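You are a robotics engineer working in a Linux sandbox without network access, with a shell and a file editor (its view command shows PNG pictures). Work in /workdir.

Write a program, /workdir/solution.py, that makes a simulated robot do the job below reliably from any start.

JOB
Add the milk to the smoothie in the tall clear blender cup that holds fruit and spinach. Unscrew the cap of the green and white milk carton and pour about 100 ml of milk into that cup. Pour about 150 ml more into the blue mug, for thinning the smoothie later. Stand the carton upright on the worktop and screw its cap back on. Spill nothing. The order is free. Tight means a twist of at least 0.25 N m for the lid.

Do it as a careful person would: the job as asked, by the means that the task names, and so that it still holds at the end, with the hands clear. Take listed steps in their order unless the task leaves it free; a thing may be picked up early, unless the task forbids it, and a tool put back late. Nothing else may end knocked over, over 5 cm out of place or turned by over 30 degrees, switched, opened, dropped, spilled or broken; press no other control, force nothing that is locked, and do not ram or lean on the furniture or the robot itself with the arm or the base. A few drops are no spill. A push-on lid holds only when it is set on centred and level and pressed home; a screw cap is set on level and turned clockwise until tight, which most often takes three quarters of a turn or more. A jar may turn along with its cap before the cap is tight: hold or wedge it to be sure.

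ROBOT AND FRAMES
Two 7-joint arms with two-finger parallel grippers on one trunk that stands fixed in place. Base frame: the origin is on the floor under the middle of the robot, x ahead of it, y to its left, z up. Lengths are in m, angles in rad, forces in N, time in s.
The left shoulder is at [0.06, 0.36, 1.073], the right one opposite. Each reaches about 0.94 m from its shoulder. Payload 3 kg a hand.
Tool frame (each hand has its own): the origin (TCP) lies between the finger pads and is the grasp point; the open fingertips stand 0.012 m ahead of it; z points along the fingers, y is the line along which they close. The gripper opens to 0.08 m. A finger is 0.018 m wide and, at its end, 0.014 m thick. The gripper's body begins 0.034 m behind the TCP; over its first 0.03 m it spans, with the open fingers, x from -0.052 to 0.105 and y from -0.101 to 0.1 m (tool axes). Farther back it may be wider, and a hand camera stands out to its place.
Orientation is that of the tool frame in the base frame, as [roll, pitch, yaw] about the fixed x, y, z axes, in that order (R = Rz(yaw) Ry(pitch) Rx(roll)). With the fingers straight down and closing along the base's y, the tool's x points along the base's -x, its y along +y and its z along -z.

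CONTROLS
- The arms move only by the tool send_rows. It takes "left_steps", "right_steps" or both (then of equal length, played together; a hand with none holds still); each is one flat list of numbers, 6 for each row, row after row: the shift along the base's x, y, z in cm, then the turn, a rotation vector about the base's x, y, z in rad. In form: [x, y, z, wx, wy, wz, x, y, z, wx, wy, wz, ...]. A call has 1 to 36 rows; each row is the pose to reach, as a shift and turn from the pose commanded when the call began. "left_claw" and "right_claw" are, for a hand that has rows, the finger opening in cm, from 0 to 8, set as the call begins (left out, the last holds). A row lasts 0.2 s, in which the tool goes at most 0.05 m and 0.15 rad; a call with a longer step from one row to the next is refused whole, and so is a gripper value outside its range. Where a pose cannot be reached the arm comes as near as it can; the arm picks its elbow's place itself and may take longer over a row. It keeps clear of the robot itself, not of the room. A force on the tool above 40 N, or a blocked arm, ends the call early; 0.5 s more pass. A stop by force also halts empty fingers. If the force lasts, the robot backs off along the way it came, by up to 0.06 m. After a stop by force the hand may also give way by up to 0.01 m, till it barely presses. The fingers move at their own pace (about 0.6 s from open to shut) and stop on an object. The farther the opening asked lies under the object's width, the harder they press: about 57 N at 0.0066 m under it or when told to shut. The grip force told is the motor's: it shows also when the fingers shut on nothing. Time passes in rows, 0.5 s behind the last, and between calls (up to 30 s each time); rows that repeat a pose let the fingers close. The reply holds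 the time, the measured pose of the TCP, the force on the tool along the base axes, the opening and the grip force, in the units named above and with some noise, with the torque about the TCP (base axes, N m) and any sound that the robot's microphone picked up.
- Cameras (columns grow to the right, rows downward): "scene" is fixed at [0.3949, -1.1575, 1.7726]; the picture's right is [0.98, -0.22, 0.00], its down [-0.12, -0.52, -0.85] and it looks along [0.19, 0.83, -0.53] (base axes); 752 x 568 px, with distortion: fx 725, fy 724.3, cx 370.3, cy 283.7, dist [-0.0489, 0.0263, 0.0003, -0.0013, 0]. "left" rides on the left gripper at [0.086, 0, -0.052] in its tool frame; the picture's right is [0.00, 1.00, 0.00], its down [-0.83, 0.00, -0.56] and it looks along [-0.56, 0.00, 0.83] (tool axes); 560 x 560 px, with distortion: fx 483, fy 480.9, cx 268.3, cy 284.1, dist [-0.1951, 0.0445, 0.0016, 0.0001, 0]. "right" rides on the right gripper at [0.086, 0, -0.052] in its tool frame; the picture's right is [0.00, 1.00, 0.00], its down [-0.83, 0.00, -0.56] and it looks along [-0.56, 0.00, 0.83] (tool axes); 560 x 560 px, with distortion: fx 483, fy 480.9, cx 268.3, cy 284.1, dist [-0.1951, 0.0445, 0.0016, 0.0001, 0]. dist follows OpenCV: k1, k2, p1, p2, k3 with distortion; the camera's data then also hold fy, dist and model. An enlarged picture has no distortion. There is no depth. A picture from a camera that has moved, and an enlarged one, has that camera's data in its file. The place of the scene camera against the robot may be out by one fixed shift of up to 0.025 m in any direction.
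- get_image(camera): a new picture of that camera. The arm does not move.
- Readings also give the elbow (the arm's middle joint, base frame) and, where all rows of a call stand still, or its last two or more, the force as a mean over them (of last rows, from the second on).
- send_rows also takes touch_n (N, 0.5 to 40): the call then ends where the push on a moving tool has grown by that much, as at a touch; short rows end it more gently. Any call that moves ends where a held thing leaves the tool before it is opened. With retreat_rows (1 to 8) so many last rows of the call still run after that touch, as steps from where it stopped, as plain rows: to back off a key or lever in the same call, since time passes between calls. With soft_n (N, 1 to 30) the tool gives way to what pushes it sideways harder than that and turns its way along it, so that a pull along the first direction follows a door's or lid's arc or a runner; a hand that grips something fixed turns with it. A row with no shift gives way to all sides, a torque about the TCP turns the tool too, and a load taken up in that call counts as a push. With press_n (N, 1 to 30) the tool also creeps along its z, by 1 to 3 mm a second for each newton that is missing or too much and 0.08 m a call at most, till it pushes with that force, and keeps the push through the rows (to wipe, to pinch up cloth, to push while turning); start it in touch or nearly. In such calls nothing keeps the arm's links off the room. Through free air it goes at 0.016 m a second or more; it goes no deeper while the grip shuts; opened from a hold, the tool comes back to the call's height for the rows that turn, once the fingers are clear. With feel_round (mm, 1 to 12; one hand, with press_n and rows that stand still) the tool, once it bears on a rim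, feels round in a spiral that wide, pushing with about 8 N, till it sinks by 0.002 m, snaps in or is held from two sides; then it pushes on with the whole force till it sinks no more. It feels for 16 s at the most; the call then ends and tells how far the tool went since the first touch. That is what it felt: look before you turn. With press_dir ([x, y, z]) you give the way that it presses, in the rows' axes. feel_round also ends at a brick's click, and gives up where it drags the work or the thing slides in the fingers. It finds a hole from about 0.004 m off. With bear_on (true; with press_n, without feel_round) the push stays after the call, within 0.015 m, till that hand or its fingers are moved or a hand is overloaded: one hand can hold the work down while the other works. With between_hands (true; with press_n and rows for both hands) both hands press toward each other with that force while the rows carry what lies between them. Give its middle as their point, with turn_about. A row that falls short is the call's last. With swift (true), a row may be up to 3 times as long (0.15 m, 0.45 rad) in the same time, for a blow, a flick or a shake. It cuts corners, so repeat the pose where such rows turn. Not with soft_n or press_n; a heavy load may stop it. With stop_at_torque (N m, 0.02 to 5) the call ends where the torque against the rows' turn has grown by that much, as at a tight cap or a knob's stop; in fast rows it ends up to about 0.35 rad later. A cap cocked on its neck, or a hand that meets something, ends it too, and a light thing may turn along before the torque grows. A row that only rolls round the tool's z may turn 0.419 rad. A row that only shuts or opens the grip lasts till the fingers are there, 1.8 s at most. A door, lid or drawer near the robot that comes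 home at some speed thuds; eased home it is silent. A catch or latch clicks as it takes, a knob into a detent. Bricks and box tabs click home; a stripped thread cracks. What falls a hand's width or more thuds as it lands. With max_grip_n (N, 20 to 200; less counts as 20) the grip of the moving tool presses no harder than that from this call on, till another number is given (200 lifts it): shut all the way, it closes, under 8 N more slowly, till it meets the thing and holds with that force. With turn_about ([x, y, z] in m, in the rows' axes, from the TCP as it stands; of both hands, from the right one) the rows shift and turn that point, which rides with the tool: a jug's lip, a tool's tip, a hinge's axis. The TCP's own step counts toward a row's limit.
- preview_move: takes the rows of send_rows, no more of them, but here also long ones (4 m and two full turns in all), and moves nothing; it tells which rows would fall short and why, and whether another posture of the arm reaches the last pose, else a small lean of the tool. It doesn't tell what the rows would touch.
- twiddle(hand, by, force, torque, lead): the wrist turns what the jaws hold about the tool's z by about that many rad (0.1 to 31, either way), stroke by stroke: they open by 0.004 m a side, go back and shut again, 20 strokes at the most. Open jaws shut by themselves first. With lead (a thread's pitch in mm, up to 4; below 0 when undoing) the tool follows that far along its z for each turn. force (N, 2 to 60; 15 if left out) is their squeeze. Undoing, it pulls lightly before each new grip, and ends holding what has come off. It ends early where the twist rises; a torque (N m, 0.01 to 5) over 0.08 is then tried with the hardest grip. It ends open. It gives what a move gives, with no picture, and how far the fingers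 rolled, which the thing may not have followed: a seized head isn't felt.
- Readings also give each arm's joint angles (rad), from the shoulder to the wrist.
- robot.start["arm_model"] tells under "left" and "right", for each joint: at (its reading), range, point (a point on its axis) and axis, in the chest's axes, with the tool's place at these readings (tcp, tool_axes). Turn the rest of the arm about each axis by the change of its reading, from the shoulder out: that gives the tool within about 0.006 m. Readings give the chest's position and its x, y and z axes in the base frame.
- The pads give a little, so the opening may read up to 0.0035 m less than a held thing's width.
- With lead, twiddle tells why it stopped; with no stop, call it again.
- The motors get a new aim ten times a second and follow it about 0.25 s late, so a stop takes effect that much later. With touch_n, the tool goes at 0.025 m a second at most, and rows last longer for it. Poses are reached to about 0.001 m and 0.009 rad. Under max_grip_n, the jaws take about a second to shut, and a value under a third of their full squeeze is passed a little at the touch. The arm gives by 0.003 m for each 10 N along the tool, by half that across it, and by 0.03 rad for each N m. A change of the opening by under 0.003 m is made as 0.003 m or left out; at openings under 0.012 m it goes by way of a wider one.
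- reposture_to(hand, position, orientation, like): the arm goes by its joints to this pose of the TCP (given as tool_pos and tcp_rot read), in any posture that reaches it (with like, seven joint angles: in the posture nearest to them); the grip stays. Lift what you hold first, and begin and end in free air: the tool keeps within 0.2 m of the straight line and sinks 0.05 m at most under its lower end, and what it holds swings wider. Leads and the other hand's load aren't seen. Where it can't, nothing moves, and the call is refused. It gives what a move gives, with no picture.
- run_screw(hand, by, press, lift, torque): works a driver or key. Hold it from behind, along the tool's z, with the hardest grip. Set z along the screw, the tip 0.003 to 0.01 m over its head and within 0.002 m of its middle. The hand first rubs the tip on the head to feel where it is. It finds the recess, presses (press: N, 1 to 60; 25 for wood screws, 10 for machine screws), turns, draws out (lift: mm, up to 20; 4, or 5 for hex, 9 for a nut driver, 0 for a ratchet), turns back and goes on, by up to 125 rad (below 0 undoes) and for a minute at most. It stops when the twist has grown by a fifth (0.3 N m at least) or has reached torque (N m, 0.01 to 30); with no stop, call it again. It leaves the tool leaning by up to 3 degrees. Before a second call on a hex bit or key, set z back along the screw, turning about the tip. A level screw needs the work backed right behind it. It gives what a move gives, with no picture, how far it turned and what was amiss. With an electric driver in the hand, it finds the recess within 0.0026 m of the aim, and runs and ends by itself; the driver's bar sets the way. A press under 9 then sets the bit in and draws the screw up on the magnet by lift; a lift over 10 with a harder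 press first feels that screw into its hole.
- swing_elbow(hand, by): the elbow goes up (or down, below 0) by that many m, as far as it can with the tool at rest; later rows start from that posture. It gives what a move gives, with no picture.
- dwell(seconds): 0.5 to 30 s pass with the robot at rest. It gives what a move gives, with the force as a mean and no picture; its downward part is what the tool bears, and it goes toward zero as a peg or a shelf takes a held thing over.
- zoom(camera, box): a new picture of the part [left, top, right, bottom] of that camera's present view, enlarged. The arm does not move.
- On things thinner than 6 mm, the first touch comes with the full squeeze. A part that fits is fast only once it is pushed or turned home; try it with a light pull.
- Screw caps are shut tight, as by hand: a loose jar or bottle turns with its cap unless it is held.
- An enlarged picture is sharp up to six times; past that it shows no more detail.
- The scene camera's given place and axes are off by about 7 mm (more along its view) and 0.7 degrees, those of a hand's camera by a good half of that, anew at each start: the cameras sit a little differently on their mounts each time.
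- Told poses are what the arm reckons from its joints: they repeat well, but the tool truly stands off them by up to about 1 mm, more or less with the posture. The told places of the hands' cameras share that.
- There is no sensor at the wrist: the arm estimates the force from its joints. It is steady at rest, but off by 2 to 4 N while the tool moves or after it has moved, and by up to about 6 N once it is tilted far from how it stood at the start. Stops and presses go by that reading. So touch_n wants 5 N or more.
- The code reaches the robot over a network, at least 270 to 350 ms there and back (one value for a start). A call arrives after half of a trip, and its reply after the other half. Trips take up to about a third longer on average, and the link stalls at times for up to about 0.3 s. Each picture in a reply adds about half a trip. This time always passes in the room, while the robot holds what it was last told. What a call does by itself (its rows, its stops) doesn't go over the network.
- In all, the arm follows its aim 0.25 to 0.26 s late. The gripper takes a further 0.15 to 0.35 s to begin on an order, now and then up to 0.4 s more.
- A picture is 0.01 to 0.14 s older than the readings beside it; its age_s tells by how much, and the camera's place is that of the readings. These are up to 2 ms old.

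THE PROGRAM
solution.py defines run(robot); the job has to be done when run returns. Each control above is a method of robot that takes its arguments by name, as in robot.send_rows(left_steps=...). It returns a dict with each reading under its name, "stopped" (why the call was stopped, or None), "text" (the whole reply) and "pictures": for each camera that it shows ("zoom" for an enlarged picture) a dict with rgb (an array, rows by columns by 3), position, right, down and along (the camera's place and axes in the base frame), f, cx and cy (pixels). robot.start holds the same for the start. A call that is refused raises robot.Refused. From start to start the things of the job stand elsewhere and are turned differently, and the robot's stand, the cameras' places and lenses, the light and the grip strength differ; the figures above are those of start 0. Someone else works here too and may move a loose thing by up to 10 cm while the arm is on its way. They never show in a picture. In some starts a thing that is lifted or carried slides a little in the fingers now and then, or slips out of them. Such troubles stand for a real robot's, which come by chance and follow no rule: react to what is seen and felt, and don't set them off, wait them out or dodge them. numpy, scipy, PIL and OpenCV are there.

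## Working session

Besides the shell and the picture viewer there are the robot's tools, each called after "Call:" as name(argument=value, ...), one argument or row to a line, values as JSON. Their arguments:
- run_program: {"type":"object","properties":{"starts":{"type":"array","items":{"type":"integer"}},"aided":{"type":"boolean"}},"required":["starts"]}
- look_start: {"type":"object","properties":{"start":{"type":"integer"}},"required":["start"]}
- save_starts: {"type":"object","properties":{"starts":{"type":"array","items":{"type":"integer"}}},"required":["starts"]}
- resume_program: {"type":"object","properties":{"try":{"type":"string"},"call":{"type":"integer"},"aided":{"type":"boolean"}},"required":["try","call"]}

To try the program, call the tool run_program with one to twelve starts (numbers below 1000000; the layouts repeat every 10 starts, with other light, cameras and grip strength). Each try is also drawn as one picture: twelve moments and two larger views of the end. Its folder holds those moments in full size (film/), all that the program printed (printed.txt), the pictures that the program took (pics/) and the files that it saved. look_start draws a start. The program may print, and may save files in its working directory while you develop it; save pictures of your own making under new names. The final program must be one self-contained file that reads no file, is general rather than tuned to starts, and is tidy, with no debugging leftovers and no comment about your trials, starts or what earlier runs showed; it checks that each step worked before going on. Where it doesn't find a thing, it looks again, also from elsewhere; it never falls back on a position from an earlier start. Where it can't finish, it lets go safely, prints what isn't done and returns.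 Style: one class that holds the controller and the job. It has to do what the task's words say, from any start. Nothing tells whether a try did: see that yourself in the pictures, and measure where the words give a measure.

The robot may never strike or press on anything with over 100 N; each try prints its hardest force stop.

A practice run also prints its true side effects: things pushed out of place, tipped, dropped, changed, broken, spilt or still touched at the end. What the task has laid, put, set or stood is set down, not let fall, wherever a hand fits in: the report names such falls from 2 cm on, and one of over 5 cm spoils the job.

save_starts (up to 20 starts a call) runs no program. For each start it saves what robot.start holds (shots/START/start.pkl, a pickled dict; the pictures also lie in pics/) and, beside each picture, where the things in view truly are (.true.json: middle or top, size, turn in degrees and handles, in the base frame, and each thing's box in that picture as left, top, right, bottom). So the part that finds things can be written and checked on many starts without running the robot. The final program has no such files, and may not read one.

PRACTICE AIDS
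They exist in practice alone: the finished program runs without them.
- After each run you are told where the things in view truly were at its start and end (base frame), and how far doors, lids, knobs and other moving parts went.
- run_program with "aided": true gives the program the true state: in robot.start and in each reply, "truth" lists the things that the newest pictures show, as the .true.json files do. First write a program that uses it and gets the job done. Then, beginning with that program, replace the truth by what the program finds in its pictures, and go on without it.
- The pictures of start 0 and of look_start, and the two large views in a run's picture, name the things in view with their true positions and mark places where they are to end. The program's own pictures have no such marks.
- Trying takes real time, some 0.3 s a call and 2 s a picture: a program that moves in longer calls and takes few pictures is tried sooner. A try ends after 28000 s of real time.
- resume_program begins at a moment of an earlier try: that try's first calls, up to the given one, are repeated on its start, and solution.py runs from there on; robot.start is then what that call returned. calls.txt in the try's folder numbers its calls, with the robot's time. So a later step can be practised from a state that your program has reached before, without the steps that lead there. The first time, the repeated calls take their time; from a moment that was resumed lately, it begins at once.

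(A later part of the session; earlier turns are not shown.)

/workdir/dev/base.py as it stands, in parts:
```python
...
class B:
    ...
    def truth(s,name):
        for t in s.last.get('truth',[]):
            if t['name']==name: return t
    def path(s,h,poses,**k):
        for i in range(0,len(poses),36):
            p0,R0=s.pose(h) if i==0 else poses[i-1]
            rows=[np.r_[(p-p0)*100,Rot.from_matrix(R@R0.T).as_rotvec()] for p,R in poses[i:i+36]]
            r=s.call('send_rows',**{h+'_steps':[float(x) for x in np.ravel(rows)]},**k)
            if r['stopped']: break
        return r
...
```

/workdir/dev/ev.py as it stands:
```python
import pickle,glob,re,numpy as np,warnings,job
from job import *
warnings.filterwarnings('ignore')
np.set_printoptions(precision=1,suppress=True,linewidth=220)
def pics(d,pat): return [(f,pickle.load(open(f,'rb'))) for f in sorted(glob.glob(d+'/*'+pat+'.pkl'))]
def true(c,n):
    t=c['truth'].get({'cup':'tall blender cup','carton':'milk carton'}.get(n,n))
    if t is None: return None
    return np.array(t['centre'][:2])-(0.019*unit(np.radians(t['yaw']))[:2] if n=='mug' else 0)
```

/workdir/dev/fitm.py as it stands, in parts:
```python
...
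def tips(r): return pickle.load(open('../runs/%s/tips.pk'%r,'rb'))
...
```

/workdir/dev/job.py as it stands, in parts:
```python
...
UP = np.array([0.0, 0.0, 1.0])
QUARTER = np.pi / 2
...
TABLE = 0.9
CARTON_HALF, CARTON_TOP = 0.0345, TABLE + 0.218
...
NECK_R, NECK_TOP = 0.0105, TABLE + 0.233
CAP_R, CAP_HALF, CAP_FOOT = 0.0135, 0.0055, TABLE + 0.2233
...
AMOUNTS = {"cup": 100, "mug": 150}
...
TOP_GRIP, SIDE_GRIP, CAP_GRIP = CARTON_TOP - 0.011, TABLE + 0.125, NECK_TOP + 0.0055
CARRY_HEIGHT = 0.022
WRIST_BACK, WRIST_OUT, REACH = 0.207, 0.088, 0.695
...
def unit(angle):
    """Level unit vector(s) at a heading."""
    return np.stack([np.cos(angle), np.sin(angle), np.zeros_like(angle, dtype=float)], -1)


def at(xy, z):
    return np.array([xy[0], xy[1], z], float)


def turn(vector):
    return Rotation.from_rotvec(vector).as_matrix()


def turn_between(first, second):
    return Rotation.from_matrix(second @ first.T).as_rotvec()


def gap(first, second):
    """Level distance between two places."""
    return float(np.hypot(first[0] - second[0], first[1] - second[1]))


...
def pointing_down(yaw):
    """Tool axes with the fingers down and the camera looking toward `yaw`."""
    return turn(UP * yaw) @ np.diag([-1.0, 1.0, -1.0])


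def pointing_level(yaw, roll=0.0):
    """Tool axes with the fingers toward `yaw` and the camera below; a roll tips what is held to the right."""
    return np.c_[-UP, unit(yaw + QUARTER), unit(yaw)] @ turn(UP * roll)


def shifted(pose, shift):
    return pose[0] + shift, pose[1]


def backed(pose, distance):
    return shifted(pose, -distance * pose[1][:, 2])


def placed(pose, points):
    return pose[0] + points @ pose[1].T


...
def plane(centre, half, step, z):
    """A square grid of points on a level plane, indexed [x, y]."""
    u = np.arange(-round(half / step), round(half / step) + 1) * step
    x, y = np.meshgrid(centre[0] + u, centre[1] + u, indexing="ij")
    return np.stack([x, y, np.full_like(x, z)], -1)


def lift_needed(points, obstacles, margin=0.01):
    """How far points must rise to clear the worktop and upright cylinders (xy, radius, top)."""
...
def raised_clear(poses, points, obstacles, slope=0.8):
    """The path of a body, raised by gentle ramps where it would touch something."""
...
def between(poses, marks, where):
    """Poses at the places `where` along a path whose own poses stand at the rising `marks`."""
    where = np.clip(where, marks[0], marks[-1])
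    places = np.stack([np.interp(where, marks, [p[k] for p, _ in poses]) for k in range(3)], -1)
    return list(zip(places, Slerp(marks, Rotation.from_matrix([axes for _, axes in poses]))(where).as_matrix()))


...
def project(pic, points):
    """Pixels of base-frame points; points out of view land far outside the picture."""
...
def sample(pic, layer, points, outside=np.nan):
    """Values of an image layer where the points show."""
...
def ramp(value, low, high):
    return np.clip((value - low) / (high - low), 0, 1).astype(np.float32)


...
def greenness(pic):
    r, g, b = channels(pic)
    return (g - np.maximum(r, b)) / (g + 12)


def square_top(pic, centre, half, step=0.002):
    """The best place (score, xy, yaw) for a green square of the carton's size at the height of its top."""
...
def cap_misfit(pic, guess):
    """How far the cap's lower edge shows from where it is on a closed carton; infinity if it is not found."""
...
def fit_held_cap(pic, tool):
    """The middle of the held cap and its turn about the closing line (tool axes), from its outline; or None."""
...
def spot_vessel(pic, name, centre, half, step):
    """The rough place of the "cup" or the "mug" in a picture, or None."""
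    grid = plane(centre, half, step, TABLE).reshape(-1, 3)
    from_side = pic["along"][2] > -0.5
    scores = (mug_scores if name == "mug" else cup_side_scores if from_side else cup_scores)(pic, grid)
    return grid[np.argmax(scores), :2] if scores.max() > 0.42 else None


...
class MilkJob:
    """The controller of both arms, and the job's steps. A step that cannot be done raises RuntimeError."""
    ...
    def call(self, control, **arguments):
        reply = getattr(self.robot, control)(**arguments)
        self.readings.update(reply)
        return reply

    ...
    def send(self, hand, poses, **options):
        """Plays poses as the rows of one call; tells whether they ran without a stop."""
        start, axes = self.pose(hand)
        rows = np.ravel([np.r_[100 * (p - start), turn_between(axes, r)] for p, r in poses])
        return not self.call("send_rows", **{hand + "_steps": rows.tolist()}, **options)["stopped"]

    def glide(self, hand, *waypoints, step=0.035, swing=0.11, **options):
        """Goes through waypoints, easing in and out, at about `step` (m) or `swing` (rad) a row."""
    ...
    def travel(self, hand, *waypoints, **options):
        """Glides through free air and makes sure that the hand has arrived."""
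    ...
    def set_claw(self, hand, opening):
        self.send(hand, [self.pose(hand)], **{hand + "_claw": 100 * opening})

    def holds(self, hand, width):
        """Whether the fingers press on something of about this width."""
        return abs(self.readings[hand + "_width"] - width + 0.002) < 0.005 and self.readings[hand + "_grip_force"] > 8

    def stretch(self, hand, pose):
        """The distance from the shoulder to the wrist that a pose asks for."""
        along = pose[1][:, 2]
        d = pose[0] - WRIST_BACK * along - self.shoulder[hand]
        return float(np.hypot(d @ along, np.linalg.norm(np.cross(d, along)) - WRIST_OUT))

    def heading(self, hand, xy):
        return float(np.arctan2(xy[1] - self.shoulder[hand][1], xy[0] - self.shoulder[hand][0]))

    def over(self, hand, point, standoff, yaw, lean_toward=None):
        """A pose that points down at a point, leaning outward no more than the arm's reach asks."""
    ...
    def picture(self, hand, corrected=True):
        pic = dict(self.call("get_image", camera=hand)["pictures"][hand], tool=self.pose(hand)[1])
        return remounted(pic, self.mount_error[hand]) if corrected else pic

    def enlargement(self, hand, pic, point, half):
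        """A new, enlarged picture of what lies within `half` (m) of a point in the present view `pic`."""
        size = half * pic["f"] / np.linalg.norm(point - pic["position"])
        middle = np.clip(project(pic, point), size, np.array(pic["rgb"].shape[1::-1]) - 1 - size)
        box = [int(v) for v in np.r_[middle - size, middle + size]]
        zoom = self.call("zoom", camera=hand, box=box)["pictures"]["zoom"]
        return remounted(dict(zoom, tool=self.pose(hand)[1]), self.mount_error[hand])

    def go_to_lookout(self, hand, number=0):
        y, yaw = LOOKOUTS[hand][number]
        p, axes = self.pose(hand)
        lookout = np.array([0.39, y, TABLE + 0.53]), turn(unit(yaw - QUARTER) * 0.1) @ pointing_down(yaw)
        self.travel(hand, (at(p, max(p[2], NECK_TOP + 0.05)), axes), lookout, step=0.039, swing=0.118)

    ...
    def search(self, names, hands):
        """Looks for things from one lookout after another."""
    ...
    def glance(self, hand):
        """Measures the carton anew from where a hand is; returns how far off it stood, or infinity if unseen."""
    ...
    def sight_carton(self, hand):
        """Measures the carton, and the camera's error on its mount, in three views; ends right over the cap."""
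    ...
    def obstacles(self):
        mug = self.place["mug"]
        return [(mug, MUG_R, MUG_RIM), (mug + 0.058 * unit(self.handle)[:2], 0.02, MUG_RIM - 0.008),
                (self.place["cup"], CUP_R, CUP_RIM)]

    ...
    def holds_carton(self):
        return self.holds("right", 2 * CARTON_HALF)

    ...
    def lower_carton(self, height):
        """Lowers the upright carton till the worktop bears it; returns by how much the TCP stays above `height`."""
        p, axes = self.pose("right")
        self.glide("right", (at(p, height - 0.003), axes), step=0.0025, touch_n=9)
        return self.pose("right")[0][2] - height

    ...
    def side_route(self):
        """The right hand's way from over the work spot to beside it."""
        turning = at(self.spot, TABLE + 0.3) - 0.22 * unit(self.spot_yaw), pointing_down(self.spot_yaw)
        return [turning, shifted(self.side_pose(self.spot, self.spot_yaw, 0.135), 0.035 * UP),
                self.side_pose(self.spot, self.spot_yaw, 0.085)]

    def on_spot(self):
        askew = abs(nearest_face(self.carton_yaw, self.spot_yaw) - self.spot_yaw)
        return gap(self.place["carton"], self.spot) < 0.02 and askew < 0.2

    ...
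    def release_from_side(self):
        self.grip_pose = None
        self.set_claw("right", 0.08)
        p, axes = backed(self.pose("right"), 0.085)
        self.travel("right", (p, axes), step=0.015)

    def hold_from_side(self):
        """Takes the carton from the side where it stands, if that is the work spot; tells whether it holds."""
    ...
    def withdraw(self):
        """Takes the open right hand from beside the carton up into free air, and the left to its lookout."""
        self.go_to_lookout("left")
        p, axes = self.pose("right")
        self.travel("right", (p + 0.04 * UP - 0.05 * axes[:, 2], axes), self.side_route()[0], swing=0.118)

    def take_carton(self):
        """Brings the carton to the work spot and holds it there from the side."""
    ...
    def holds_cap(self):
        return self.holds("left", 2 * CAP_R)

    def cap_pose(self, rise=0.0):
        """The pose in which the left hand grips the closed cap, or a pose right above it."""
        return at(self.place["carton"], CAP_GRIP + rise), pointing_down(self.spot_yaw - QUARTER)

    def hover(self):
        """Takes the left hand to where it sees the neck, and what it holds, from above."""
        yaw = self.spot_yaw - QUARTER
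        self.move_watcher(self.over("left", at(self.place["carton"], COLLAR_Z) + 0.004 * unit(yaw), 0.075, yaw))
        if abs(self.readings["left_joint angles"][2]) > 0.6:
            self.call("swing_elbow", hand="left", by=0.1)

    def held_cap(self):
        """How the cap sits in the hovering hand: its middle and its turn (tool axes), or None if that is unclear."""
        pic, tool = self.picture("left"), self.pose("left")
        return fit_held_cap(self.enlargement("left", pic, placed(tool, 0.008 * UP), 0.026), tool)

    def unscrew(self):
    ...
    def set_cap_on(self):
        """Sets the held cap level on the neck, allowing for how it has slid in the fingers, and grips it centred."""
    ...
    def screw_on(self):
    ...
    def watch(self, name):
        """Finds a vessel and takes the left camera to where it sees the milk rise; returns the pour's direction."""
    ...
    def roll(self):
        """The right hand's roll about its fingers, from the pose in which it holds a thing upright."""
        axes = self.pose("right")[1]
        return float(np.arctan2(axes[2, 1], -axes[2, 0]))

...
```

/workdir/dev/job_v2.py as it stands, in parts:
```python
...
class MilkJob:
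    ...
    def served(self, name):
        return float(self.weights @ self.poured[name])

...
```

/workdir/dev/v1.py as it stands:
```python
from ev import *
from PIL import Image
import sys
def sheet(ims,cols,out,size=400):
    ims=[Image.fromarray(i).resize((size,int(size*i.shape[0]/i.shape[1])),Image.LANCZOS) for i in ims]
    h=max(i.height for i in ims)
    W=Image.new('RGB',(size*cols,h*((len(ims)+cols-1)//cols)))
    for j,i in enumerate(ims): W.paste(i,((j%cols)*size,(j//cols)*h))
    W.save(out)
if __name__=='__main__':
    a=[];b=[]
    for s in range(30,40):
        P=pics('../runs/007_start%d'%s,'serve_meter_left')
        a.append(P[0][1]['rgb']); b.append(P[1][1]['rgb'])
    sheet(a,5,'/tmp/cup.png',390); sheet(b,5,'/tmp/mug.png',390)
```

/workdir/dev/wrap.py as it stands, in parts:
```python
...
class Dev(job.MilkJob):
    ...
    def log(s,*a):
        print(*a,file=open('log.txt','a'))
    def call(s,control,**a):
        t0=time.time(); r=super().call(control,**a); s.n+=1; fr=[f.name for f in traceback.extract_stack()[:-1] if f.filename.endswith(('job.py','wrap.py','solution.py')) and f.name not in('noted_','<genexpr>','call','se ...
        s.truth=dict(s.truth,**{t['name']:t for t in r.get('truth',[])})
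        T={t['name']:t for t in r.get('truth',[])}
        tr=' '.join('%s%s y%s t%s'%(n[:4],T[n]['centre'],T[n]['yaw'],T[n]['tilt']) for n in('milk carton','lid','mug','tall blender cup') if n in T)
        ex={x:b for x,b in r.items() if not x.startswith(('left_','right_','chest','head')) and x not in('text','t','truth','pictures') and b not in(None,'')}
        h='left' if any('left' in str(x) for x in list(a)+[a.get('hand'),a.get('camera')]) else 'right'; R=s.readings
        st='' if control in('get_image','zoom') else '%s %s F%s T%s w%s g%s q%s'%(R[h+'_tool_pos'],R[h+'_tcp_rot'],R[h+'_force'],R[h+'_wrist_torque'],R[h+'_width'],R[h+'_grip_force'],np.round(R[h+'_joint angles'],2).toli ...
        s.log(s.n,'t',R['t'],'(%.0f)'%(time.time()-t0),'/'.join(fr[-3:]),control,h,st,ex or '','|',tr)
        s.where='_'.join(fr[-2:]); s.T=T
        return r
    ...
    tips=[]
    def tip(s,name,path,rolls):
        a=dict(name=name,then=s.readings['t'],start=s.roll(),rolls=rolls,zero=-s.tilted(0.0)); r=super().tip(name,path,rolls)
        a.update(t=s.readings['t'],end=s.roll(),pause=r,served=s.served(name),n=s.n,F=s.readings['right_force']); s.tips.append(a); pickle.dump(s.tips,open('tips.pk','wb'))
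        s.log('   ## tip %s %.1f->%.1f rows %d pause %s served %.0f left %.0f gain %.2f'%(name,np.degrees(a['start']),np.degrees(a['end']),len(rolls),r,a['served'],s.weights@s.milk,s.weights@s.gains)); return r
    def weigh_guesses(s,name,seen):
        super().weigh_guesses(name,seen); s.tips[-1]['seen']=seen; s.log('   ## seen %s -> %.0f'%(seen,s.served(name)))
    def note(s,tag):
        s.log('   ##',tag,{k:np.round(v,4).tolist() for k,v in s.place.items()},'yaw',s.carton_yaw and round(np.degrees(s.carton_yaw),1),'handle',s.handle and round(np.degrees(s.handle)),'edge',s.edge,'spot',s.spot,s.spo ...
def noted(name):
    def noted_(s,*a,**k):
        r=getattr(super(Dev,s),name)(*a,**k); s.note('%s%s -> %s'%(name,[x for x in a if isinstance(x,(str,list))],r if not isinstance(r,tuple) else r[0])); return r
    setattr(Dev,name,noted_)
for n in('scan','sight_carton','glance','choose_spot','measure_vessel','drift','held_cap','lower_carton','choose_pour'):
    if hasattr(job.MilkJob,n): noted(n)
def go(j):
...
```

```bash
cd /workdir/dev && cat > ed.py <<'E'
class Ed:
    def __init__(e,f='/workdir/dev/job.py'): e.f=f; e.s=open(f).read()
    def rep(e,a,b):
        assert e.s.count(a)==1,(e.s.count(a),a); e.s=e.s.replace(a,b)
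    def cut(e,a,b,new):
        assert e.s.count(a)==1,(e.s.count(a),a); i=e.s.index(a); j=e.s.index(b,i) if b else len(e.s); e.s=e.s[:i]+new+e.s[j:]
    def save(e): open(e.f,'w').write(e.s)
E
python3 - <<'E'
from ed import Ed
e=Ed()
e.cut('    def send(','    def glide(','''    def send(self, hand, poses, **options):
        """Plays poses as the rows of one call; tells whether they ran to their end."""
        start, axes = self.pose(hand)
        rows = np.ravel([np.r_[100 * (p - start), turn_between(axes, r)] for p, r in poses])
        stop = self.call("send_rows", **{hand + "_steps": rows.tolist()}, **options)["stopped"]
        if stop and "left the tool" in stop and self.has_cap == hand:
            self.has_cap = None
            reached = np.argmin([pose_gap(self.pose(hand), pose) for pose in poses])
            return self.send(hand, poses[reached:], **options)
        return not stop

''')
e.rep('''            p, axes = self.pose(hand)
            miss = np.linalg.norm(p - goal[0]) + 0.1 * np.linalg.norm(turn_between(axes, goal[1]))
''','''            miss = pose_gap(self.pose(hand), goal)
''')
e.rep('''def nearest_face(''','''def pose_gap(first, second):
    """Distance between two poses, a radian counting as 0.1 m."""
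    return np.linalg.norm(first[0] - second[0]) + 0.1 * np.linalg.norm(turn_between(first[1], second[1]))


def nearest_face(''')
e.rep("        self.cap_rest = None\n","        self.has_cap = self.cap_rest = None\n")
e.rep('''def mug_blue(''','''def spot_cap(pic, centre, half):
    """The rough place of a lone green patch of the cap's size on the worktop, or None."""
    grid = plane(centre, half, 0.002, TABLE + CAP_HALF)
    green = sample(pic, ramp(greenness(pic), 0.1, 0.3), grid, 0.0)
    reach = np.linalg.norm(plane((0, 0), 0.034, 0.002, 0), axis=-1)
    inside, around = reach < CAP_R, (reach > 0.021) & (reach < 0.033)
    kernel = inside / inside.sum() - 3 * around / around.sum()
    scores = cv2.filter2D(green, -1, kernel.astype(np.float32), borderType=cv2.BORDER_CONSTANT)
    return grid.reshape(-1, 3)[np.argmax(scores), :2] if scores.max() > 0.65 else None


def fit_lying_cap(pic, guess):
    """The middle of the cap on the worktop, and whether it lies upside down; or None."""
    cap = fit_cap(pic, (at(guess, TABLE + CAP_HALF), np.diag([1.0, -1.0, -1.0])))
    return None if cap is None else (guess + cap[:2] * [1, -1], False)


def mug_blue(''')
e.cut('            if name == "carton":\n                score','            if xy is None:','''            if name == "carton":
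                score, xy, yaw = square_top(pic, centre, 0.36)
                xy, self.carton_yaw = (xy, yaw) if score > 0.35 else (None, self.carton_yaw)
            elif name == "cap":
                xy = spot_cap(pic, centre, 0.36)
            else:
                xy = spot_vessel(pic, name, centre, 0.39, 0.006)
''')
e.rep('front = min(xy[0] for xy in self.place.values()) - 0.04','front = min(self.place[name][0] for name in ("carton", "mug", "cup")) - 0.04')
e.rep('''    def holds_cap(self):
        return self.holds("left", 2 * CAP_R)
''','''    def holds_cap(self, hand="left"):
        return self.holds(hand, 2 * CAP_R)
''')
e.rep('''            if self.holds_cap():
                self.travel("left", backed(self.pose("left"), 0.03), step=0.008)
''','''            if self.holds_cap():
                self.has_cap = "left"
                self.travel("left", backed(self.pose("left"), 0.03), step=0.008)
''')
e.rep('''            if not (self.sight_carton("left") and self.on_spot()):
                break
''','''            if self.holds_cap():
                self.hover()
            seen = self.glance("left") < np.inf if self.holds_cap() else self.sight_carton("left")
            if not (seen and self.on_spot()):
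                break
''')
e.cut('    def screw_on(','    # ------','''    def screw_on(self):
        for _ in range(4):
            if not self.holds_cap():
                self.recover_cap()
            if not self.set_cap_on():
                continue
            stop = str(self.call("twiddle", hand="left", by=12, force=40, torque=CAP_TORQUE, lead=3)["stopped"])
            self.has_cap = None
            self.travel("left", backed(self.pose("left"), 0.03), step=0.01)
            self.travel("left", self.cap_pose(0.03), swing=0.118)
            tight = "twist" in stop or "too hard" in stop
            self.closed = tight and cap_misfit(self.picture("left"), self.place["carton"]) < 0.0016
            if self.closed:
                return
            self.unscrew()
        raise RuntimeError("the cap does not go on tight")

    # ----------------------------------------------------------------------------------- a dropped cap

    def standing_things(self):
        return self.obstacles() + [(self.place["carton"], np.sqrt(2) * CARTON_HALF, NECK_TOP)]

    def move_clear(self, hand, pose):
        """Takes a hand to a pose, rising over the carton and the vessels on the way."""
        line = between([self.pose(hand), pose], [0, 1], np.linspace(0, 1, 20))
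        self.travel(hand, *raised_clear(line, self.hand_points, self.standing_things(), slope=2), pose)

    def cap_grasp(self, hand, xy, lean):
        """A free pose, leaning outward by so much, in which a hand grips the cap on the worktop; or None."""
        for yaw in self.heading(hand, xy) + np.array([0, 0.5, -0.5, 1, -1, 1.5, -1.5]):
            axes = turn(unit(yaw - QUARTER) * lean) @ pointing_down(yaw)
            pose = backed((at(xy, TABLE + CAP_HALF + 0.01 * lean), axes), 0.008)
            free = lift_needed(placed(pose, self.hand_points) + 0.01 * UP, self.standing_things()) == 0
            if free and self.stretch(hand, pose) < REACH:
                return pose
        return None

    def pick_up_cap(self):
        """Finds the cap and picks it up; returns the hand, its lean and whether the cap lay upside down, or None."""
        self.search(["cap"], ("left", "right"))
        for lean, hand in itertools.product((0.0, 0.15, 0.3), ("left", "right")):
            grasp = self.cap_grasp(hand, self.place["cap"], lean)
            if grasp:
                break
        else:
            raise RuntimeError("the cap has fallen where neither hand can take it")
        self.set_claw(hand, 0.05)
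        self.move_clear(hand, backed(grasp, 0.06))
        found = fit_lying_cap(self.picture(hand), self.place["cap"])
        if found is not None:
            grasp = shifted(grasp, at(found[0] - self.place["cap"], 0))
            self.travel(hand, backed(grasp, 0.025))
            self.glide(hand, grasp, step=0.005, touch_n=9)
            self.set_claw(hand, 0)
            self.has_cap = hand if self.holds_cap(hand) else None
            self.travel(hand, backed(grasp, 0.05), step=0.012)
        return hand, lean, found is not None and found[1]

    def pass_cap(self, giver):
        """Passes the cap from one hand to the other, fingertips to fingertips, which turns it over."""
        taker = "left" if giver == "right" else "right"
        middle = np.array([self.spot[0], 0.0, NECK_TOP + 0.14])
        poses = {"right": backed((middle, pointing_level(QUARTER)), 0.008),
                 "left": backed((middle, pointing_level(-QUARTER, QUARTER)), 0.008)}
        self.go_to_lookout(giver)
        self.travel(giver, backed(poses[giver], 0.06), poses[giver])
        self.travel(taker, backed(poses[taker], 0.08), **{taker + "_claw": 5})
        if self.holds_cap(giver) and self.glide(taker, poses[taker], step=0.006, touch_n=9):
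            self.set_claw(taker, 0)
        if self.holds_cap(taker):
            self.set_claw(giver, 0.05)
            self.has_cap = taker
        for hand in (giver, taker):
            self.travel(hand, backed(poses[hand], 0.07), step=0.015)
            self.go_to_lookout(hand)

    def put_cap_down(self, hand, lean=0.0):
        """Lays the held cap on a free part of the worktop that the left hand reaches."""
        places = plane(self.spot + [0.06, 0], 0.16, 0.02, 0).reshape(-1, 3)[:, :2]
        places = places[(places[:, 0] > self.spot[0] - 0.025) & (places[:, 0] < self.place["cup"][0] - 0.13)]
        for xy in sorted(places, key=lambda xy: gap(xy, self.spot + [0.1, 0])):
            grasp = self.cap_grasp(hand, xy, lean)
            if grasp and self.cap_grasp("left", xy, 0.0):
                self.move_clear(hand, backed(grasp, 0.025))
                self.glide(hand, grasp, step=0.005, touch_n=7)
                self.has_cap = None
                self.set_claw(hand, 0.05)
                self.travel(hand, backed(grasp, 0.05), step=0.012)
                return
        raise RuntimeError("there is no free place to lay the cap down")

    def recover_cap(self):
        """Brings a dropped cap back into the left hand, top up, and takes the carton again."""
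        self.release_from_side()
        self.withdraw()
        for _ in range(6):
            hand, lean, upside_down = self.pick_up_cap()
            if self.has_cap and upside_down and not lean:
                self.pass_cap(hand)
                upside_down = self.has_cap == hand
            if self.has_cap == "left" and not lean and not upside_down:
                self.go_to_lookout("right")
                self.travel("right", *self.side_route(), swing=0.118, right_claw=8)
                if not self.hold_from_side():
                    self.take_carton()
                return
            if self.has_cap:
                hand = self.has_cap
                self.put_cap_down(hand, lean)
            self.go_to_lookout(hand)
        raise RuntimeError("the dropped cap could not be brought back")

''')
e.rep('''        """Sets the held cap level on the neck, allowing for how it has slid in the fingers, and grips it centred."""''','''        """Sets the held cap level on the neck, allowing for how it has slid, and grips it centred; tells success."""''')
e.rep('''        self.travel("left", (p + 0.015 * UP, axes), (p, axes), step=0.008)
''','''        self.travel("left", (p + 0.015 * UP, axes), (p, axes), step=0.008)
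        if not self.holds_cap():
            return False
''')
e.rep('''            self.set_claw("left", 0)
            self.send("left", [self.pose("left")] * 6, press_n=6)
''','''            self.set_claw("left", 0)
            self.send("left", [self.pose("left")] * 6, press_n=6)
        return self.holds_cap()
''')
e.rep('import warnings\n','import itertools\nimport warnings\n')
e.rep('CARRY_HEIGHT = 0.022\n','CARRY_HEIGHT = 0.022\nCAP_TORQUE = 0.55  # N m\n')
# general outline fit
e.cut('def fit_held_cap(','def spot_cap(','''def fit_cap(pic, pose):
    """How the cap's outline lies off a pose whose z points into its opening: a shift and a turn about y; or None."""
    around = unit(np.radians(np.arange(0, 360, 3.0)))
    rings = (CAP_R, CAP_HALF), (CAP_R, 0.0013 - CAP_HALF), (CAP_R - 0.0015, -CAP_HALF)
    body = np.concatenate([around * radius + z * UP for radius, z in rings])
    green = greenness(pic)
    level = np.percentile(sample(pic, green, placed(pose, 0.5 * body), 0), 60)
    size = int(0.0014 * pic["f"] / np.linalg.norm(pose[0] - pic["position"]))
    mask = cv2.morphologyEx(np.uint8(green > max(0.5 * level, 0.08)), cv2.MORPH_OPEN, np.ones((size, size), np.uint8))
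    _, labels, stats, _ = cv2.connectedComponentsWithStats(mask)
    if len(stats) < 2:
        return None
    normals = around[::3, :2].T
    pixels = cv2.convexHull(cv2.findNonZero(np.uint8(labels == 1 + np.argmax(stats[1:, cv2.CC_STAT_AREA]))))
    extent = (pixels[:, 0] @ normals).max(0)

    def misfits(off):
        points = placed(pose, placed((off[:3], turn([0, off[3], 0])), body))
        return ((project(pic, points) @ normals).max(0) - extent) / pic["f"]

    fit = least_squares(misfits, np.zeros(4), loss="soft_l1", f_scale=0.002, x_scale=[0.001] * 3 + [0.05], gtol=1e-14)
    return fit.x if np.median(abs(fit.fun)) < 0.003 else None


''')
e.cut('    def held_cap(','    def unscrew(','''    def held_cap(self):
        """How the cap sits in the hovering hand: a shift and a turn (tool axes), or None if that is unclear."""
        pic, seat = self.picture("left"), backed(self.pose("left"), -0.008)
        return fit_cap(self.enlargement("left", pic, seat[0], 0.026), seat)

''')
e.cut('    def run(self):',None,'''    def open_carton(self):
        self.search(["mug", "cup"], ("left", "right"))
        self.take_carton()
        self.unscrew()
        self.cap_rest = self.held_cap()

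    def free_right_hand(self):
        """Stands the carton if it is still held, lets go of it and takes the right hand clear."""
        if self.holds_carton():
            p = self.pose("right")[0]
            if self.grip_pose is None:
                self.lower_carton(TOP_GRIP)
            elif p[2] > SIDE_GRIP + 0.01:
                self.glide("right", (p, self.grip_pose[1]), shifted(self.grip_pose, CARRY_HEIGHT * UP), step=0.02)
                self.lower_carton(SIDE_GRIP)
            self.release_carton()
        if self.pose("right")[0][2] < CARTON_TOP - 0.04:
            self.withdraw()
        self.go_to_lookout("right")

    def free_left_hand(self):
        """Lays the cap down if it is still held, and takes the left hand clear."""
        if self.has_cap:
            self.put_cap_down(self.has_cap)
        self.set_claw("left", 0.08)
        self.go_to_lookout("left")

    def attempt(self, step, *arguments):
        """Runs a step; says why if it cannot be done, and tells whether it was."""
        try:
            step(*arguments)
            return True
        except (RuntimeError, self.robot.Refused) as trouble:
            print(f"Stopped: {trouble}.")
            return False

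    def run(self):
        if self.attempt(self.open_carton):
            for name in AMOUNTS:
                self.attempt(self.serve, name)
            self.attempt(self.screw_on)
        self.attempt(self.free_right_hand)
        self.attempt(self.free_left_hand)
        for name, amount in AMOUNTS.items():
            verdict = "Done" if abs(self.served[name] - amount) < 0.2 * amount else "Not done"
            print(f"{verdict}: about {self.served[name]:.0f} ml of {amount} ml of milk went into the {name}.")
        print("The carton is closed." if self.closed else "Not done: the carton's cap is not screwed on.")


def run(robot):
    warnings.filterwarnings("ignore", message="Gimbal lock")
    MilkJob(robot).run()
''')
e.s=e.s.replace('release_from_side','release_carton')
e.save()
E
python3 - <<'E'
from v1 import *
import job_v2
np.set_printoptions(precision=4,suppress=True)
# held-cap fit unchanged? and false cap sightings in all scan pictures
for d in sorted(glob.glob('../runs/008_start4[0-3]')):
    for f,p in pics(d,'held_cap_zoom')[:2]:
        axes=p['tool']; L=pics(d,f.split('/')[-1][:0]+'held_cap_left')
        print(f[-40:],int(0.0014*p['f']/0.1))
mx=[]
for d in sorted(glob.glob('../runs/00[78]_start*')):
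    for f,p in pics(d,'scan_*'):
        c=(0.72,p['position'][1]+0.5*p['along'][1]); grid=plane(c,0.36,0.002,TABLE+CAP_HALF)
        green=sample(p,ramp(greenness(p),0.1,0.3),grid,0.0); reach=np.linalg.norm(plane((0,0),0.034,0.002,0),axis=-1)
        i,a=reach<CAP_R,(reach>0.021)&(reach<0.033); sc=cv2.filter2D(green,-1,(i/i.sum()-3*a/a.sum()).astype(np.float32),borderType=cv2.BORDER_CONSTANT)
        mx.append((round(float(sc.max()),2),f[-45:],grid.reshape(-1,3)[sc.argmax(),:2]))
for m in sorted(mx,key=lambda m:-m[0])[:6]: print(m)
E
```

```text
uns/008_start40/083_go_held_cap_zoom.pkl 14
start40/164_set_cap_on_held_cap_zoom.pkl 14
uns/008_start41/058_go_held_cap_zoom.pkl 14
start41/131_set_cap_on_held_cap_zoom.pkl 14
uns/008_start42/041_go_held_cap_zoom.pkl 13
start42/114_set_cap_on_held_cap_zoom.pkl 13
uns/008_start43/041_go_held_cap_zoom.pkl 14
start43/124_set_cap_on_held_cap_zoom.pkl 14
(0.65, '../runs/008_start41/002_search_scan_left.pkl', array([ 0.94  , -0.1012]))
(0.56, 'ns/008_start42/016_carry_by_top_scan_left.pkl', array([ 0.816 , -0.1046]))
(0.55, '../runs/008_start42/002_search_scan_left.pkl', array([ 0.816 , -0.1057]))
(0.45, '../runs/007_start36/004_f_scan_right.pkl', array([ 0.496 , -0.2409]))
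(0.44, '../runs/008_start46/056_search_scan_right.pkl', array([ 0.5  , -0.242]))
(0.43, '../runs/008_start46/047_search_scan_right.pkl', array([ 0.5   , -0.2431]))
```

```bash
cd /workdir/dev && python3 - <<'E'
from ed import Ed
e=Ed()
e.cut('def fit_lying_cap(','def mug_blue(','''def fit_lying_cap(pic, guess):
    """The middle of the cap on the worktop, and whether it lies upside down; or None."""
    pose = at(guess, TABLE + CAP_HALF), pointing_down(0)
    off = fit_cap(pic, pose)
    if off is None:
        return None
    ray = placed(pose, off[:3]) - pic["position"]
    middle = pic["position"] + ray * (pose[0][2] - pic["position"][2]) / ray[2]
    return middle[:2], False


''')
e.rep('''        found = fit_lying_cap(self.picture(hand), self.place["cap"])
''','''        zoom = self.enlargement(hand, self.picture(hand), at(self.place["cap"], TABLE + CAP_HALF), 0.036)
        found = fit_lying_cap(zoom, self.place["cap"])
''')
e.rep('scores.max() > 0.65','scores.max() > 0.7')
e.save()
e=Ed('wrap.py')
e.cut("    def tip(s,","    def note(",'''    def tip(s,name,path,rolls):
        a=dict(name=name,then=s.readings['t'],start=s.roll(),rolls=rolls,zero=0.0); r=super().tip(name,path,rolls)
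        a.update(t=s.readings['t'],end=s.roll(),pause=r,served=s.served[name],n=s.n,F=s.readings['right_force']); s.tips.append(a); pickle.dump(s.tips,open('tips.pk','wb'))
        s.log('   ## tip %s %.1f->%.1f rows %d pause %s served %.0f left %.0f gain %.2f'%(name,np.degrees(a['start']),np.degrees(a['end']),len(rolls),r,a['served'],s.weights@s.milk,s.weights@s.gains)); return r
    def read_level(s,name,pic):
        super().read_level(name,pic); s.log('   ## read -> %.0f'%(s.served[name]))
    def attempt(s,step,*a):
        def logged(*a):
            try: step(*a)
            except Exception: s.log(traceback.format_exc()); raise
        return super().attempt(logged,*a)
''')
e.rep("'lower_carton','choose_pour')","'lower_carton','choose_pour','pick_up_cap')")
e.rep("'run','picture'","'run','attempt','logged','picture'")
e.save()
E
cat > ../solution.py <<'E'
import sys,os; sys.path.insert(0,'/workdir/dev')
from wrap import *
from fake import L
class D(Dev):
    def serve(s,name):
        s.watch(name)
        s.set_claw('left',0.05); s.has_cap=None; s.call('dwell',seconds=2)
        s.hover()
        if name=='cup':
            s.recover_cap(); s.hover(); print('seat',s.cap_rest,s.held_cap())
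def run(robot):
    j=D(robot); real=job.fit_lying_cap
    def fl(pic,g):
        r=real(pic,g); t=j.truth['lid']; print('lying',t['centre'],t['tilt'],'guess',g,'fit',r)
        return r and (r[0],t['tilt']>90)
    job.fit_lying_cap=fl
    go(j)
E
python3 -c "import job,wrap"
```

```text
(no output)
```

Call:
run_program(
  starts=[50,51,52,53,55,57,58,59],
  aided=true,
)

```text
start 50: the program ran to its end; ended at 228 s after 95 calls; force stops 0; side effects: none; picture: runs/009_start50/film.png
truly, at the start (base frame, m): milk carton middle [0.634, -0.488, 1.016], turned -69.0 degrees; tall blender cup middle [0.856, -0.001, 0.969], turned -75.0 degrees; mug middle [0.602, 0.237, 0.947], turned 173.0 degrees; worktop top [0.86, -0.14, 0.9], turned -90.0 degrees; lid middle [0.634, -0.488, 1.131], turned -69.0 degrees
truly, at the end (base frame, m): milk carton middle [0.573, -0.002, 1.016], turned -89.0 degrees; tall blender cup middle [0.856, -0.001, 0.969], turned -75.0 degrees; mug middle [0.602, 0.237, 0.947], turned 173.0 degrees; worktop top [0.86, -0.14, 0.9], turned -90.0 degrees; honey bottle middle [0.868, -0.143, 0.966], turned 138.0 degrees; spinach leaf middle [0.819, -0.4, 0.927], turned -127.0 degrees; spinach leaf middle [0.809, -0.42, 0.931], turned -75.0 degrees; spinach leaf middle [0.853, -0.395, 0.93], turned 160.0 degrees; spinach bowl middle [0.835, -0.42, 0.934], turned -90.0 degrees; measuring cup middle [0.896, -0.164, 0.922], turned -72.0 degrees; spinach leaf middle [0.849, -0.434, 0.935], turned 79.0 degrees; spinach leaf middle [0.831, -0.448, 0.928], turned 30.0 degrees; spinach leaf middle [0.856, -0.426, 0.925], turned 108.0 degrees; speed dial middle [0.968, -0.1, 1.036], turned to 0.0 degrees (shut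 0.0, open 110.0)
truly, parts that move: pulse key slides from 0 (shut) to 4 (open) mm: -0 at the start, -0 to -0 on the way, -0 at the end; honey lid turns from 0 (shut) to 165 (open) degrees: 123.2 at the start, 123.2 to 123.2 on the way, 123.2 at the end; speed dial turns from 0 (shut) to 110 (open) degrees: 0 at the start, 0 to 0 on the way, 0 at the end; safety collar slides from 0 (shut) to 2 (open) mm: -0 at the start, -0 to -0 on the way, -0 at the end; kitchen scale tare button slides from 0 (shut) to 2 (open) mm: -0 at the start, -0 to -0 on the way, -0 at the end; top drawer slides from 0 (shut) to 615 (open) mm: 0 at the start, 0 to 0 on the way, 0 at the end; second drawer slides from 0 (shut) to 615 (open) mm: 0 at the start, 0 to 0 on the way, 0 at the end
lying [0.795, 0.074, 0.905] 180 guess [0.792 0.073] fit None
lying [0.795, 0.074, 0.905] 180 guess [0.792 0.075] fit None
lying [0.795, 0.074, 0.905] 180 guess [0.792 0.073] fit None
lying [0.795, 0.074, 0.905] 180 guess [0.792 0.075] fit None
lying [0.795, 0.074, 0.905] 180 guess [0.792 0.074] fit None
lying [0.795, 0.074, 0.905] 180 guess [0.792 0.074] fit None
Stopped: the dropped cap could not be brought back.
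FAILED t 228.1 TypeError("'NoneType' object is not subscriptable")

start 51: the program ran to its end; ended at 141 s after 55 calls; force stops 0; side effects: none; picture: runs/009_start51/film.png
truly, at the start (base frame, m): milk carton middle [0.691, -0.01, 1.016], turned -154.0 degrees; tall blender cup middle [0.856, 0.048, 0.969], turned -75.0 degrees; mug middle [0.67, 0.264, 0.947], turned 65.0 degrees; worktop top [0.86, -0.09, 0.9], turned -90.0 degrees; lid middle [0.691, -0.01, 1.131], turned -154.0 degrees
truly, at the end (base frame, m): milk carton middle [0.571, 0.0, 1.016], turned 180.0 degrees; tall blender cup middle [0.856, 0.048, 0.969], turned -75.0 degrees; mug middle [0.67, 0.264, 0.947], turned 65.0 degrees; worktop top [0.86, -0.09, 0.9], turned -90.0 degrees; honey bottle middle [0.868, -0.093, 0.966], turned 138.0 degrees; spinach leaf middle [0.853, -0.345, 0.93], turned 160.0 degrees; spinach bowl middle [0.835, -0.37, 0.934], turned -90.0 degrees; spinach leaf middle [0.849, -0.384, 0.935], turned 79.0 degrees; spinach leaf middle [0.831, -0.398, 0.928], turned 30.0 degrees; spinach leaf middle [0.859, 0.029, 1.006], turned -41.0 degrees; spinach leaf middle [0.844, 0.053, 1.0], turned -81.0 degrees; spinach leaf middle [0.859, 0.045, 1.008], turned 46.0 degrees; spinach leaf middle [0.865, 0.04, 0.996], turned -179.0 degrees; spinach leaf middle [0.874, 0.034, 1.005], turned -6.0 degrees; measuring cup middle [0.896, -0.114, 0.922], turned -72.0 degrees
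truly, parts that move: pulse key slides from 0 (shut) to 4 (open) mm: -0 at the start, -0 to -0 on the way, -0 at the end; speed dial turns from 0 (shut) to 110 (open) degrees: 0 at the start, 0 to 0 on the way, 0 at the end; safety collar slides from 0 (shut) to 2 (open) mm: -0 at the start, -0 to -0 on the way, -0 at the end; honey lid turns from 0 (shut) to 165 (open) degrees: 123.2 at the start, 123.2 to 123.2 on the way, 123.2 at the end
Stopped: the cap has fallen where neither hand can take it.
FAILED t 140.8 TypeError("'NoneType' object is not subscriptable")

start 52: the program ran to its end; ended at 147 s after 55 calls; force stops 0; side effects: none; picture: runs/009_start52/film.png
truly, at the start (base frame, m): milk carton middle [0.634, -0.011, 1.016], turned 57.0 degrees; tall blender cup middle [0.806, 0.098, 0.969], turned -75.0 degrees; mug middle [0.575, 0.43, 0.947], turned 18.0 degrees; worktop top [0.81, -0.04, 0.9], turned -90.0 degrees; lid middle [0.634, -0.011, 1.131], turned 57.0 degrees
truly, at the end (base frame, m): milk carton middle [0.566, 0.001, 1.016], turned 0.0 degrees; tall blender cup middle [0.806, 0.098, 0.969], turned -75.0 degrees; mug middle [0.575, 0.43, 0.947], turned 18.0 degrees; worktop top [0.81, -0.04, 0.9], turned -90.0 degrees; spinach leaf middle [0.759, -0.32, 0.931], turned -75.0 degrees; spinach leaf middle [0.769, -0.3, 0.927], turned -127.0 degrees; spinach leaf middle [0.759, -0.314, 0.918], turned -97.0 degrees; spinach leaf middle [0.786, -0.298, 0.922], turned 178.0 degrees; spinach bowl middle [0.785, -0.32, 0.934], turned -90.0 degrees; spinach leaf middle [0.803, -0.295, 0.93], turned 160.0 degrees; spinach leaf middle [0.763, -0.34, 0.922], turned -39.0 degrees; spinach leaf middle [0.799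, -0.334, 0.935], turned 79.0 degrees; spinach leaf middle [0.781, -0.348, 0.928], turned 30.0 degrees; spinach leaf middle [0.806, -0.326, 0.925], turned 108.0 degrees; honey bottle middle [0.818, -0.043, 0.966], turned 138.0 degrees; spinach leaf middle [0.795, -0.339, 0.921], turned 53.0 degrees
Stopped: the cap has fallen where neither hand can take it.
FAILED t 146.0 TypeError("'NoneType' object is not subscriptable")

start 53: the program ran to its end; ended at 143 s after 55 calls; force stops 0; side effects: none; picture: runs/009_start53/film.png
truly, at the start (base frame, m): milk carton middle [0.679, -0.092, 1.016], turned 26.0 degrees; tall blender cup middle [0.806, -0.001, 0.969], turned -75.0 degrees; mug middle [0.59, 0.08, 0.947], turned 75.0 degrees; worktop top [0.81, -0.14, 0.9], turned -90.0 degrees; lid middle [0.679, -0.092, 1.131], turned 26.0 degrees; spinach leaf middle [0.794, 0.004, 1.0], turned -81.0 degrees
truly, at the end (base frame, m): milk carton middle [0.535, -0.071, 1.016], turned 0.0 degrees; tall blender cup middle [0.806, -0.001, 0.969], turned -74.0 degrees; mug middle [0.59, 0.08, 0.947], turned 75.0 degrees; worktop top [0.81, -0.14, 0.9], turned -90.0 degrees; spinach leaf middle [0.769, -0.4, 0.927], turned -127.0 degrees; spinach leaf middle [0.759, -0.42, 0.931], turned -75.0 degrees; spinach leaf middle [0.803, -0.395, 0.93], turned 160.0 degrees; honey bottle middle [0.818, -0.143, 0.966], turned 138.0 degrees; spinach bowl middle [0.785, -0.42, 0.934], turned -90.0 degrees; spinach leaf middle [0.763, -0.439, 0.922], turned -39.0 degrees; spinach leaf middle [0.799, -0.434, 0.935], turned 79.0 degrees; spinach leaf middle [0.781, -0.448, 0.928], turned 30.0 degrees; spinach leaf middle [0.796, -0.439, 0.921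], turned 53.0 degrees; spinach leaf middle [0.809, -0.021, 1.006], turned -41.0 degrees; spinach leaf middle [0.788, -0.015, 0.975], turned 123.0 degrees; spinach leaf middle [0.794, 0.004, 1.0], turned -81.0 degrees
Stopped: the cap has fallen where neither hand can take it.
FAILED t 141.9 TypeError("'NoneType' object is not subscriptable")

start 55: the program ran to its end; ended at 142 s after 55 calls; force stops 0; side effects: none; picture: runs/009_start55/film.png
truly, at the start (base frame, m): milk carton middle [0.56, -0.295, 1.016], turned -170.0 degrees; tall blender cup middle [0.856, 0.049, 0.969], turned -75.0 degrees; mug middle [0.566, 0.334, 0.947], turned 157.0 degrees; worktop top [0.86, -0.09, 0.9], turned -90.0 degrees; lid middle [0.56, -0.295, 1.131], turned -170.0 degrees
truly, at the end (base frame, m): milk carton middle [0.57, 0.001, 1.016], turned -180.0 degrees; tall blender cup middle [0.856, 0.049, 0.969], turned -74.0 degrees; mug middle [0.566, 0.334, 0.947], turned 157.0 degrees; worktop top [0.86, -0.09, 0.9], turned -90.0 degrees; spinach leaf middle [0.819, -0.35, 0.927], turned -127.0 degrees; spinach leaf middle [0.809, -0.37, 0.931], turned -75.0 degrees; honey bottle middle [0.868, -0.093, 0.966], turned 138.0 degrees; spinach leaf middle [0.853, -0.345, 0.93], turned 160.0 degrees; spinach bowl middle [0.835, -0.37, 0.934], turned -90.0 degrees; spinach leaf middle [0.813, -0.389, 0.922], turned -39.0 degrees; spinach leaf middle [0.849, -0.384, 0.935], turned 79.0 degrees; spinach leaf middle [0.831, -0.398, 0.928], turned 30.0 degrees; spinach leaf middle [0.856, -0.376, 0.925], turned 108.0 degrees; spinach leaf middle [0.835, -0.389, 0.914], turned -1.0 degrees; spinach leaf middle [0.859, 0.029, 1.006], turned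 -41.0 degrees; spinach leaf middle [0.837, 0.035, 0.975], turned 123.0 degrees
Stopped: the cap has fallen where neither hand can take it.
FAILED t 141.2 TypeError("'NoneType' object is not subscriptable")

start 57: the program ran to its end; ended at 142 s after 55 calls; force stops 0; side effects: none; picture: runs/009_start57/film.png
truly, at the start (base frame, m): milk carton middle [0.73, -0.347, 1.016], turned 21.0 degrees; tall blender cup middle [0.906, -0.001, 0.969], turned -75.0 degrees; mug middle [0.63, 0.272, 0.947], turned -59.0 degrees; worktop top [0.91, -0.14, 0.9], turned -90.0 degrees; lid middle [0.73, -0.347, 1.131], turned 21.0 degrees
truly, at the end (base frame, m): milk carton middle [0.606, 0.0, 1.016], turned 0.0 degrees; tall blender cup middle [0.906, -0.001, 0.969], turned -74.0 degrees; mug middle [0.63, 0.272, 0.947], turned -59.0 degrees; worktop top [0.91, -0.14, 0.9], turned -90.0 degrees; honey bottle middle [0.918, -0.143, 0.966], turned 138.0 degrees; spinach leaf middle [0.909, -0.021, 1.006], turned -41.0 degrees; spinach leaf middle [0.894, 0.004, 1.0], turned -81.0 degrees; spinach leaf middle [0.909, -0.005, 1.008], turned 46.0 degrees; spinach leaf middle [0.869, -0.4, 0.927], turned -127.0 degrees; spinach leaf middle [0.859, -0.42, 0.931], turned -75.0 degrees; spinach leaf middle [0.915, -0.01, 0.996], turned -179.0 degrees; spinach leaf middle [0.924, -0.016, 1.005], turned -7.0 degrees; spinach leaf middle [0.903, -0.395, 0.93], turned 160.0 degrees; spinach leaf middle [0.905, 0.016, 0.995], turned 1.0 degrees; spinach leaf middle [0.921, 0.003, 0.994], turned -117.0 degrees; spinach bowl middle [0.885, -0.42, 0.934], turned -90.0 degrees
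truly, parts that move: pulse key slides from 0 (shut) to 4 (open) mm: -0 at the start, -0 to -0 on the way, -0 at the end; safety collar slides from 0 (shut) to 2 (open) mm: -0 at the start, -0 to -0 on the way, -0 at the end
Stopped: the cap has fallen where neither hand can take it.
FAILED t 141.4 TypeError("'NoneType' object is not subscriptable")

start 58: the program ran to its end; ended at 180 s after 73 calls; force stops 0; side effects: none; picture: runs/009_start58/film.png
truly, at the start (base frame, m): milk carton middle [0.739, -0.186, 1.016], turned 37.0 degrees; tall blender cup middle [0.856, 0.048, 0.969], turned -75.0 degrees; mug middle [0.54, 0.308, 0.947], turned -58.0 degrees; worktop top [0.86, -0.09, 0.9], turned -90.0 degrees; lid middle [0.739, -0.186, 1.131], turned 37.0 degrees; spinach leaf middle [0.809, -0.37, 0.931], turned -75.0 degrees; spinach leaf middle [0.819, -0.35, 0.927], turned -127.0 degrees; spinach leaf middle [0.809, -0.364, 0.918], turned -97.0 degrees; spinach bowl middle [0.835, -0.37, 0.934], turned -90.0 degrees
truly, at the end (base frame, m): milk carton middle [0.575, -0.001, 1.016], turned 0.0 degrees; tall blender cup middle [0.856, 0.048, 0.969], turned -75.0 degrees; mug middle [0.54, 0.308, 0.947], turned -58.0 degrees; worktop top [0.86, -0.09, 0.9], turned -90.0 degrees; honey bottle middle [0.868, -0.093, 0.966], turned 138.0 degrees; spinach leaf middle [0.859, 0.029, 1.006], turned -41.0 degrees; spinach leaf middle [0.844, 0.054, 1.0], turned -81.0 degrees; spinach leaf middle [0.859, 0.045, 1.008], turned 46.0 degrees; spinach leaf middle [0.865, 0.04, 0.996], turned -179.0 degrees; spinach leaf middle [0.874, 0.034, 1.005], turned -7.0 degrees; measuring cup middle [0.896, -0.114, 0.922], turned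 -72.0 degrees
truly, parts that move: speed dial turns from 0 (shut) to 110 (open) degrees: 0 at the start, 0 to 0 on the way, 0 at the end; pulse key slides from 0 (shut) to 4 (open) mm: -0 at the start, -0 to -0 on the way, -0 at the end; safety collar slides from 0 (shut) to 2 (open) mm: -0 at the start, -0 to -0 on the way, -0 at the end; honey lid turns from 0 (shut) to 165 (open) degrees: 123.2 at the start, 123.2 to 123.2 on the way, 123.2 at the end
Stopped: the cap has fallen where neither hand can take it.
FAILED t 179.5 TypeError("'NoneType' object is not subscriptable")

start 59: the program ran to its end; ended at 142 s after 55 calls; force stops 0; side effects: none; picture: runs/009_start59/film.png
truly, at the start (base frame, m): milk carton middle [0.635, -0.213, 1.016], turned 84.0 degrees; tall blender cup middle [0.856, 0.048, 0.969], turned -75.0 degrees; mug middle [0.627, 0.307, 0.947], turned 65.0 degrees; worktop top [0.86, -0.09, 0.9], turned -90.0 degrees; lid middle [0.635, -0.213, 1.131], turned 84.0 degrees
truly, at the end (base frame, m): milk carton middle [0.572, -0.001, 1.016], turned 90.0 degrees; tall blender cup middle [0.856, 0.048, 0.969], turned -75.0 degrees; mug middle [0.627, 0.307, 0.947], turned 65.0 degrees; worktop top [0.86, -0.09, 0.9], turned -90.0 degrees; honey bottle middle [0.868, -0.093, 0.966], turned 138.0 degrees; spinach leaf middle [0.859, 0.029, 1.006], turned -41.0 degrees; spinach leaf middle [0.844, 0.053, 1.0], turned -81.0 degrees; spinach leaf middle [0.859, 0.045, 1.008], turned 46.0 degrees; spinach leaf middle [0.865, 0.04, 0.996], turned -179.0 degrees; spinach leaf middle [0.874, 0.034, 1.005], turned -7.0 degrees; measuring cup middle [0.896, -0.114, 0.922], turned -72.0 degrees
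truly, parts that move: speed dial turns from 0 (shut) to 110 (open) degrees: 0 at the start, 0 to 0 on the way, 0 at the end; pulse key slides from 0 (shut) to 4 (open) mm: -0 at the start, -0 to -0 on the way, -0 at the end; honey lid turns from 0 (shut) to 165 (open) degrees: 123.2 at the start, 123.2 to 123.2 on the way, 123.2 at the end
Stopped: the cap has fallen where neither hand can take it.
FAILED t 141.8 TypeError("'NoneType' object is not subscriptable")
```

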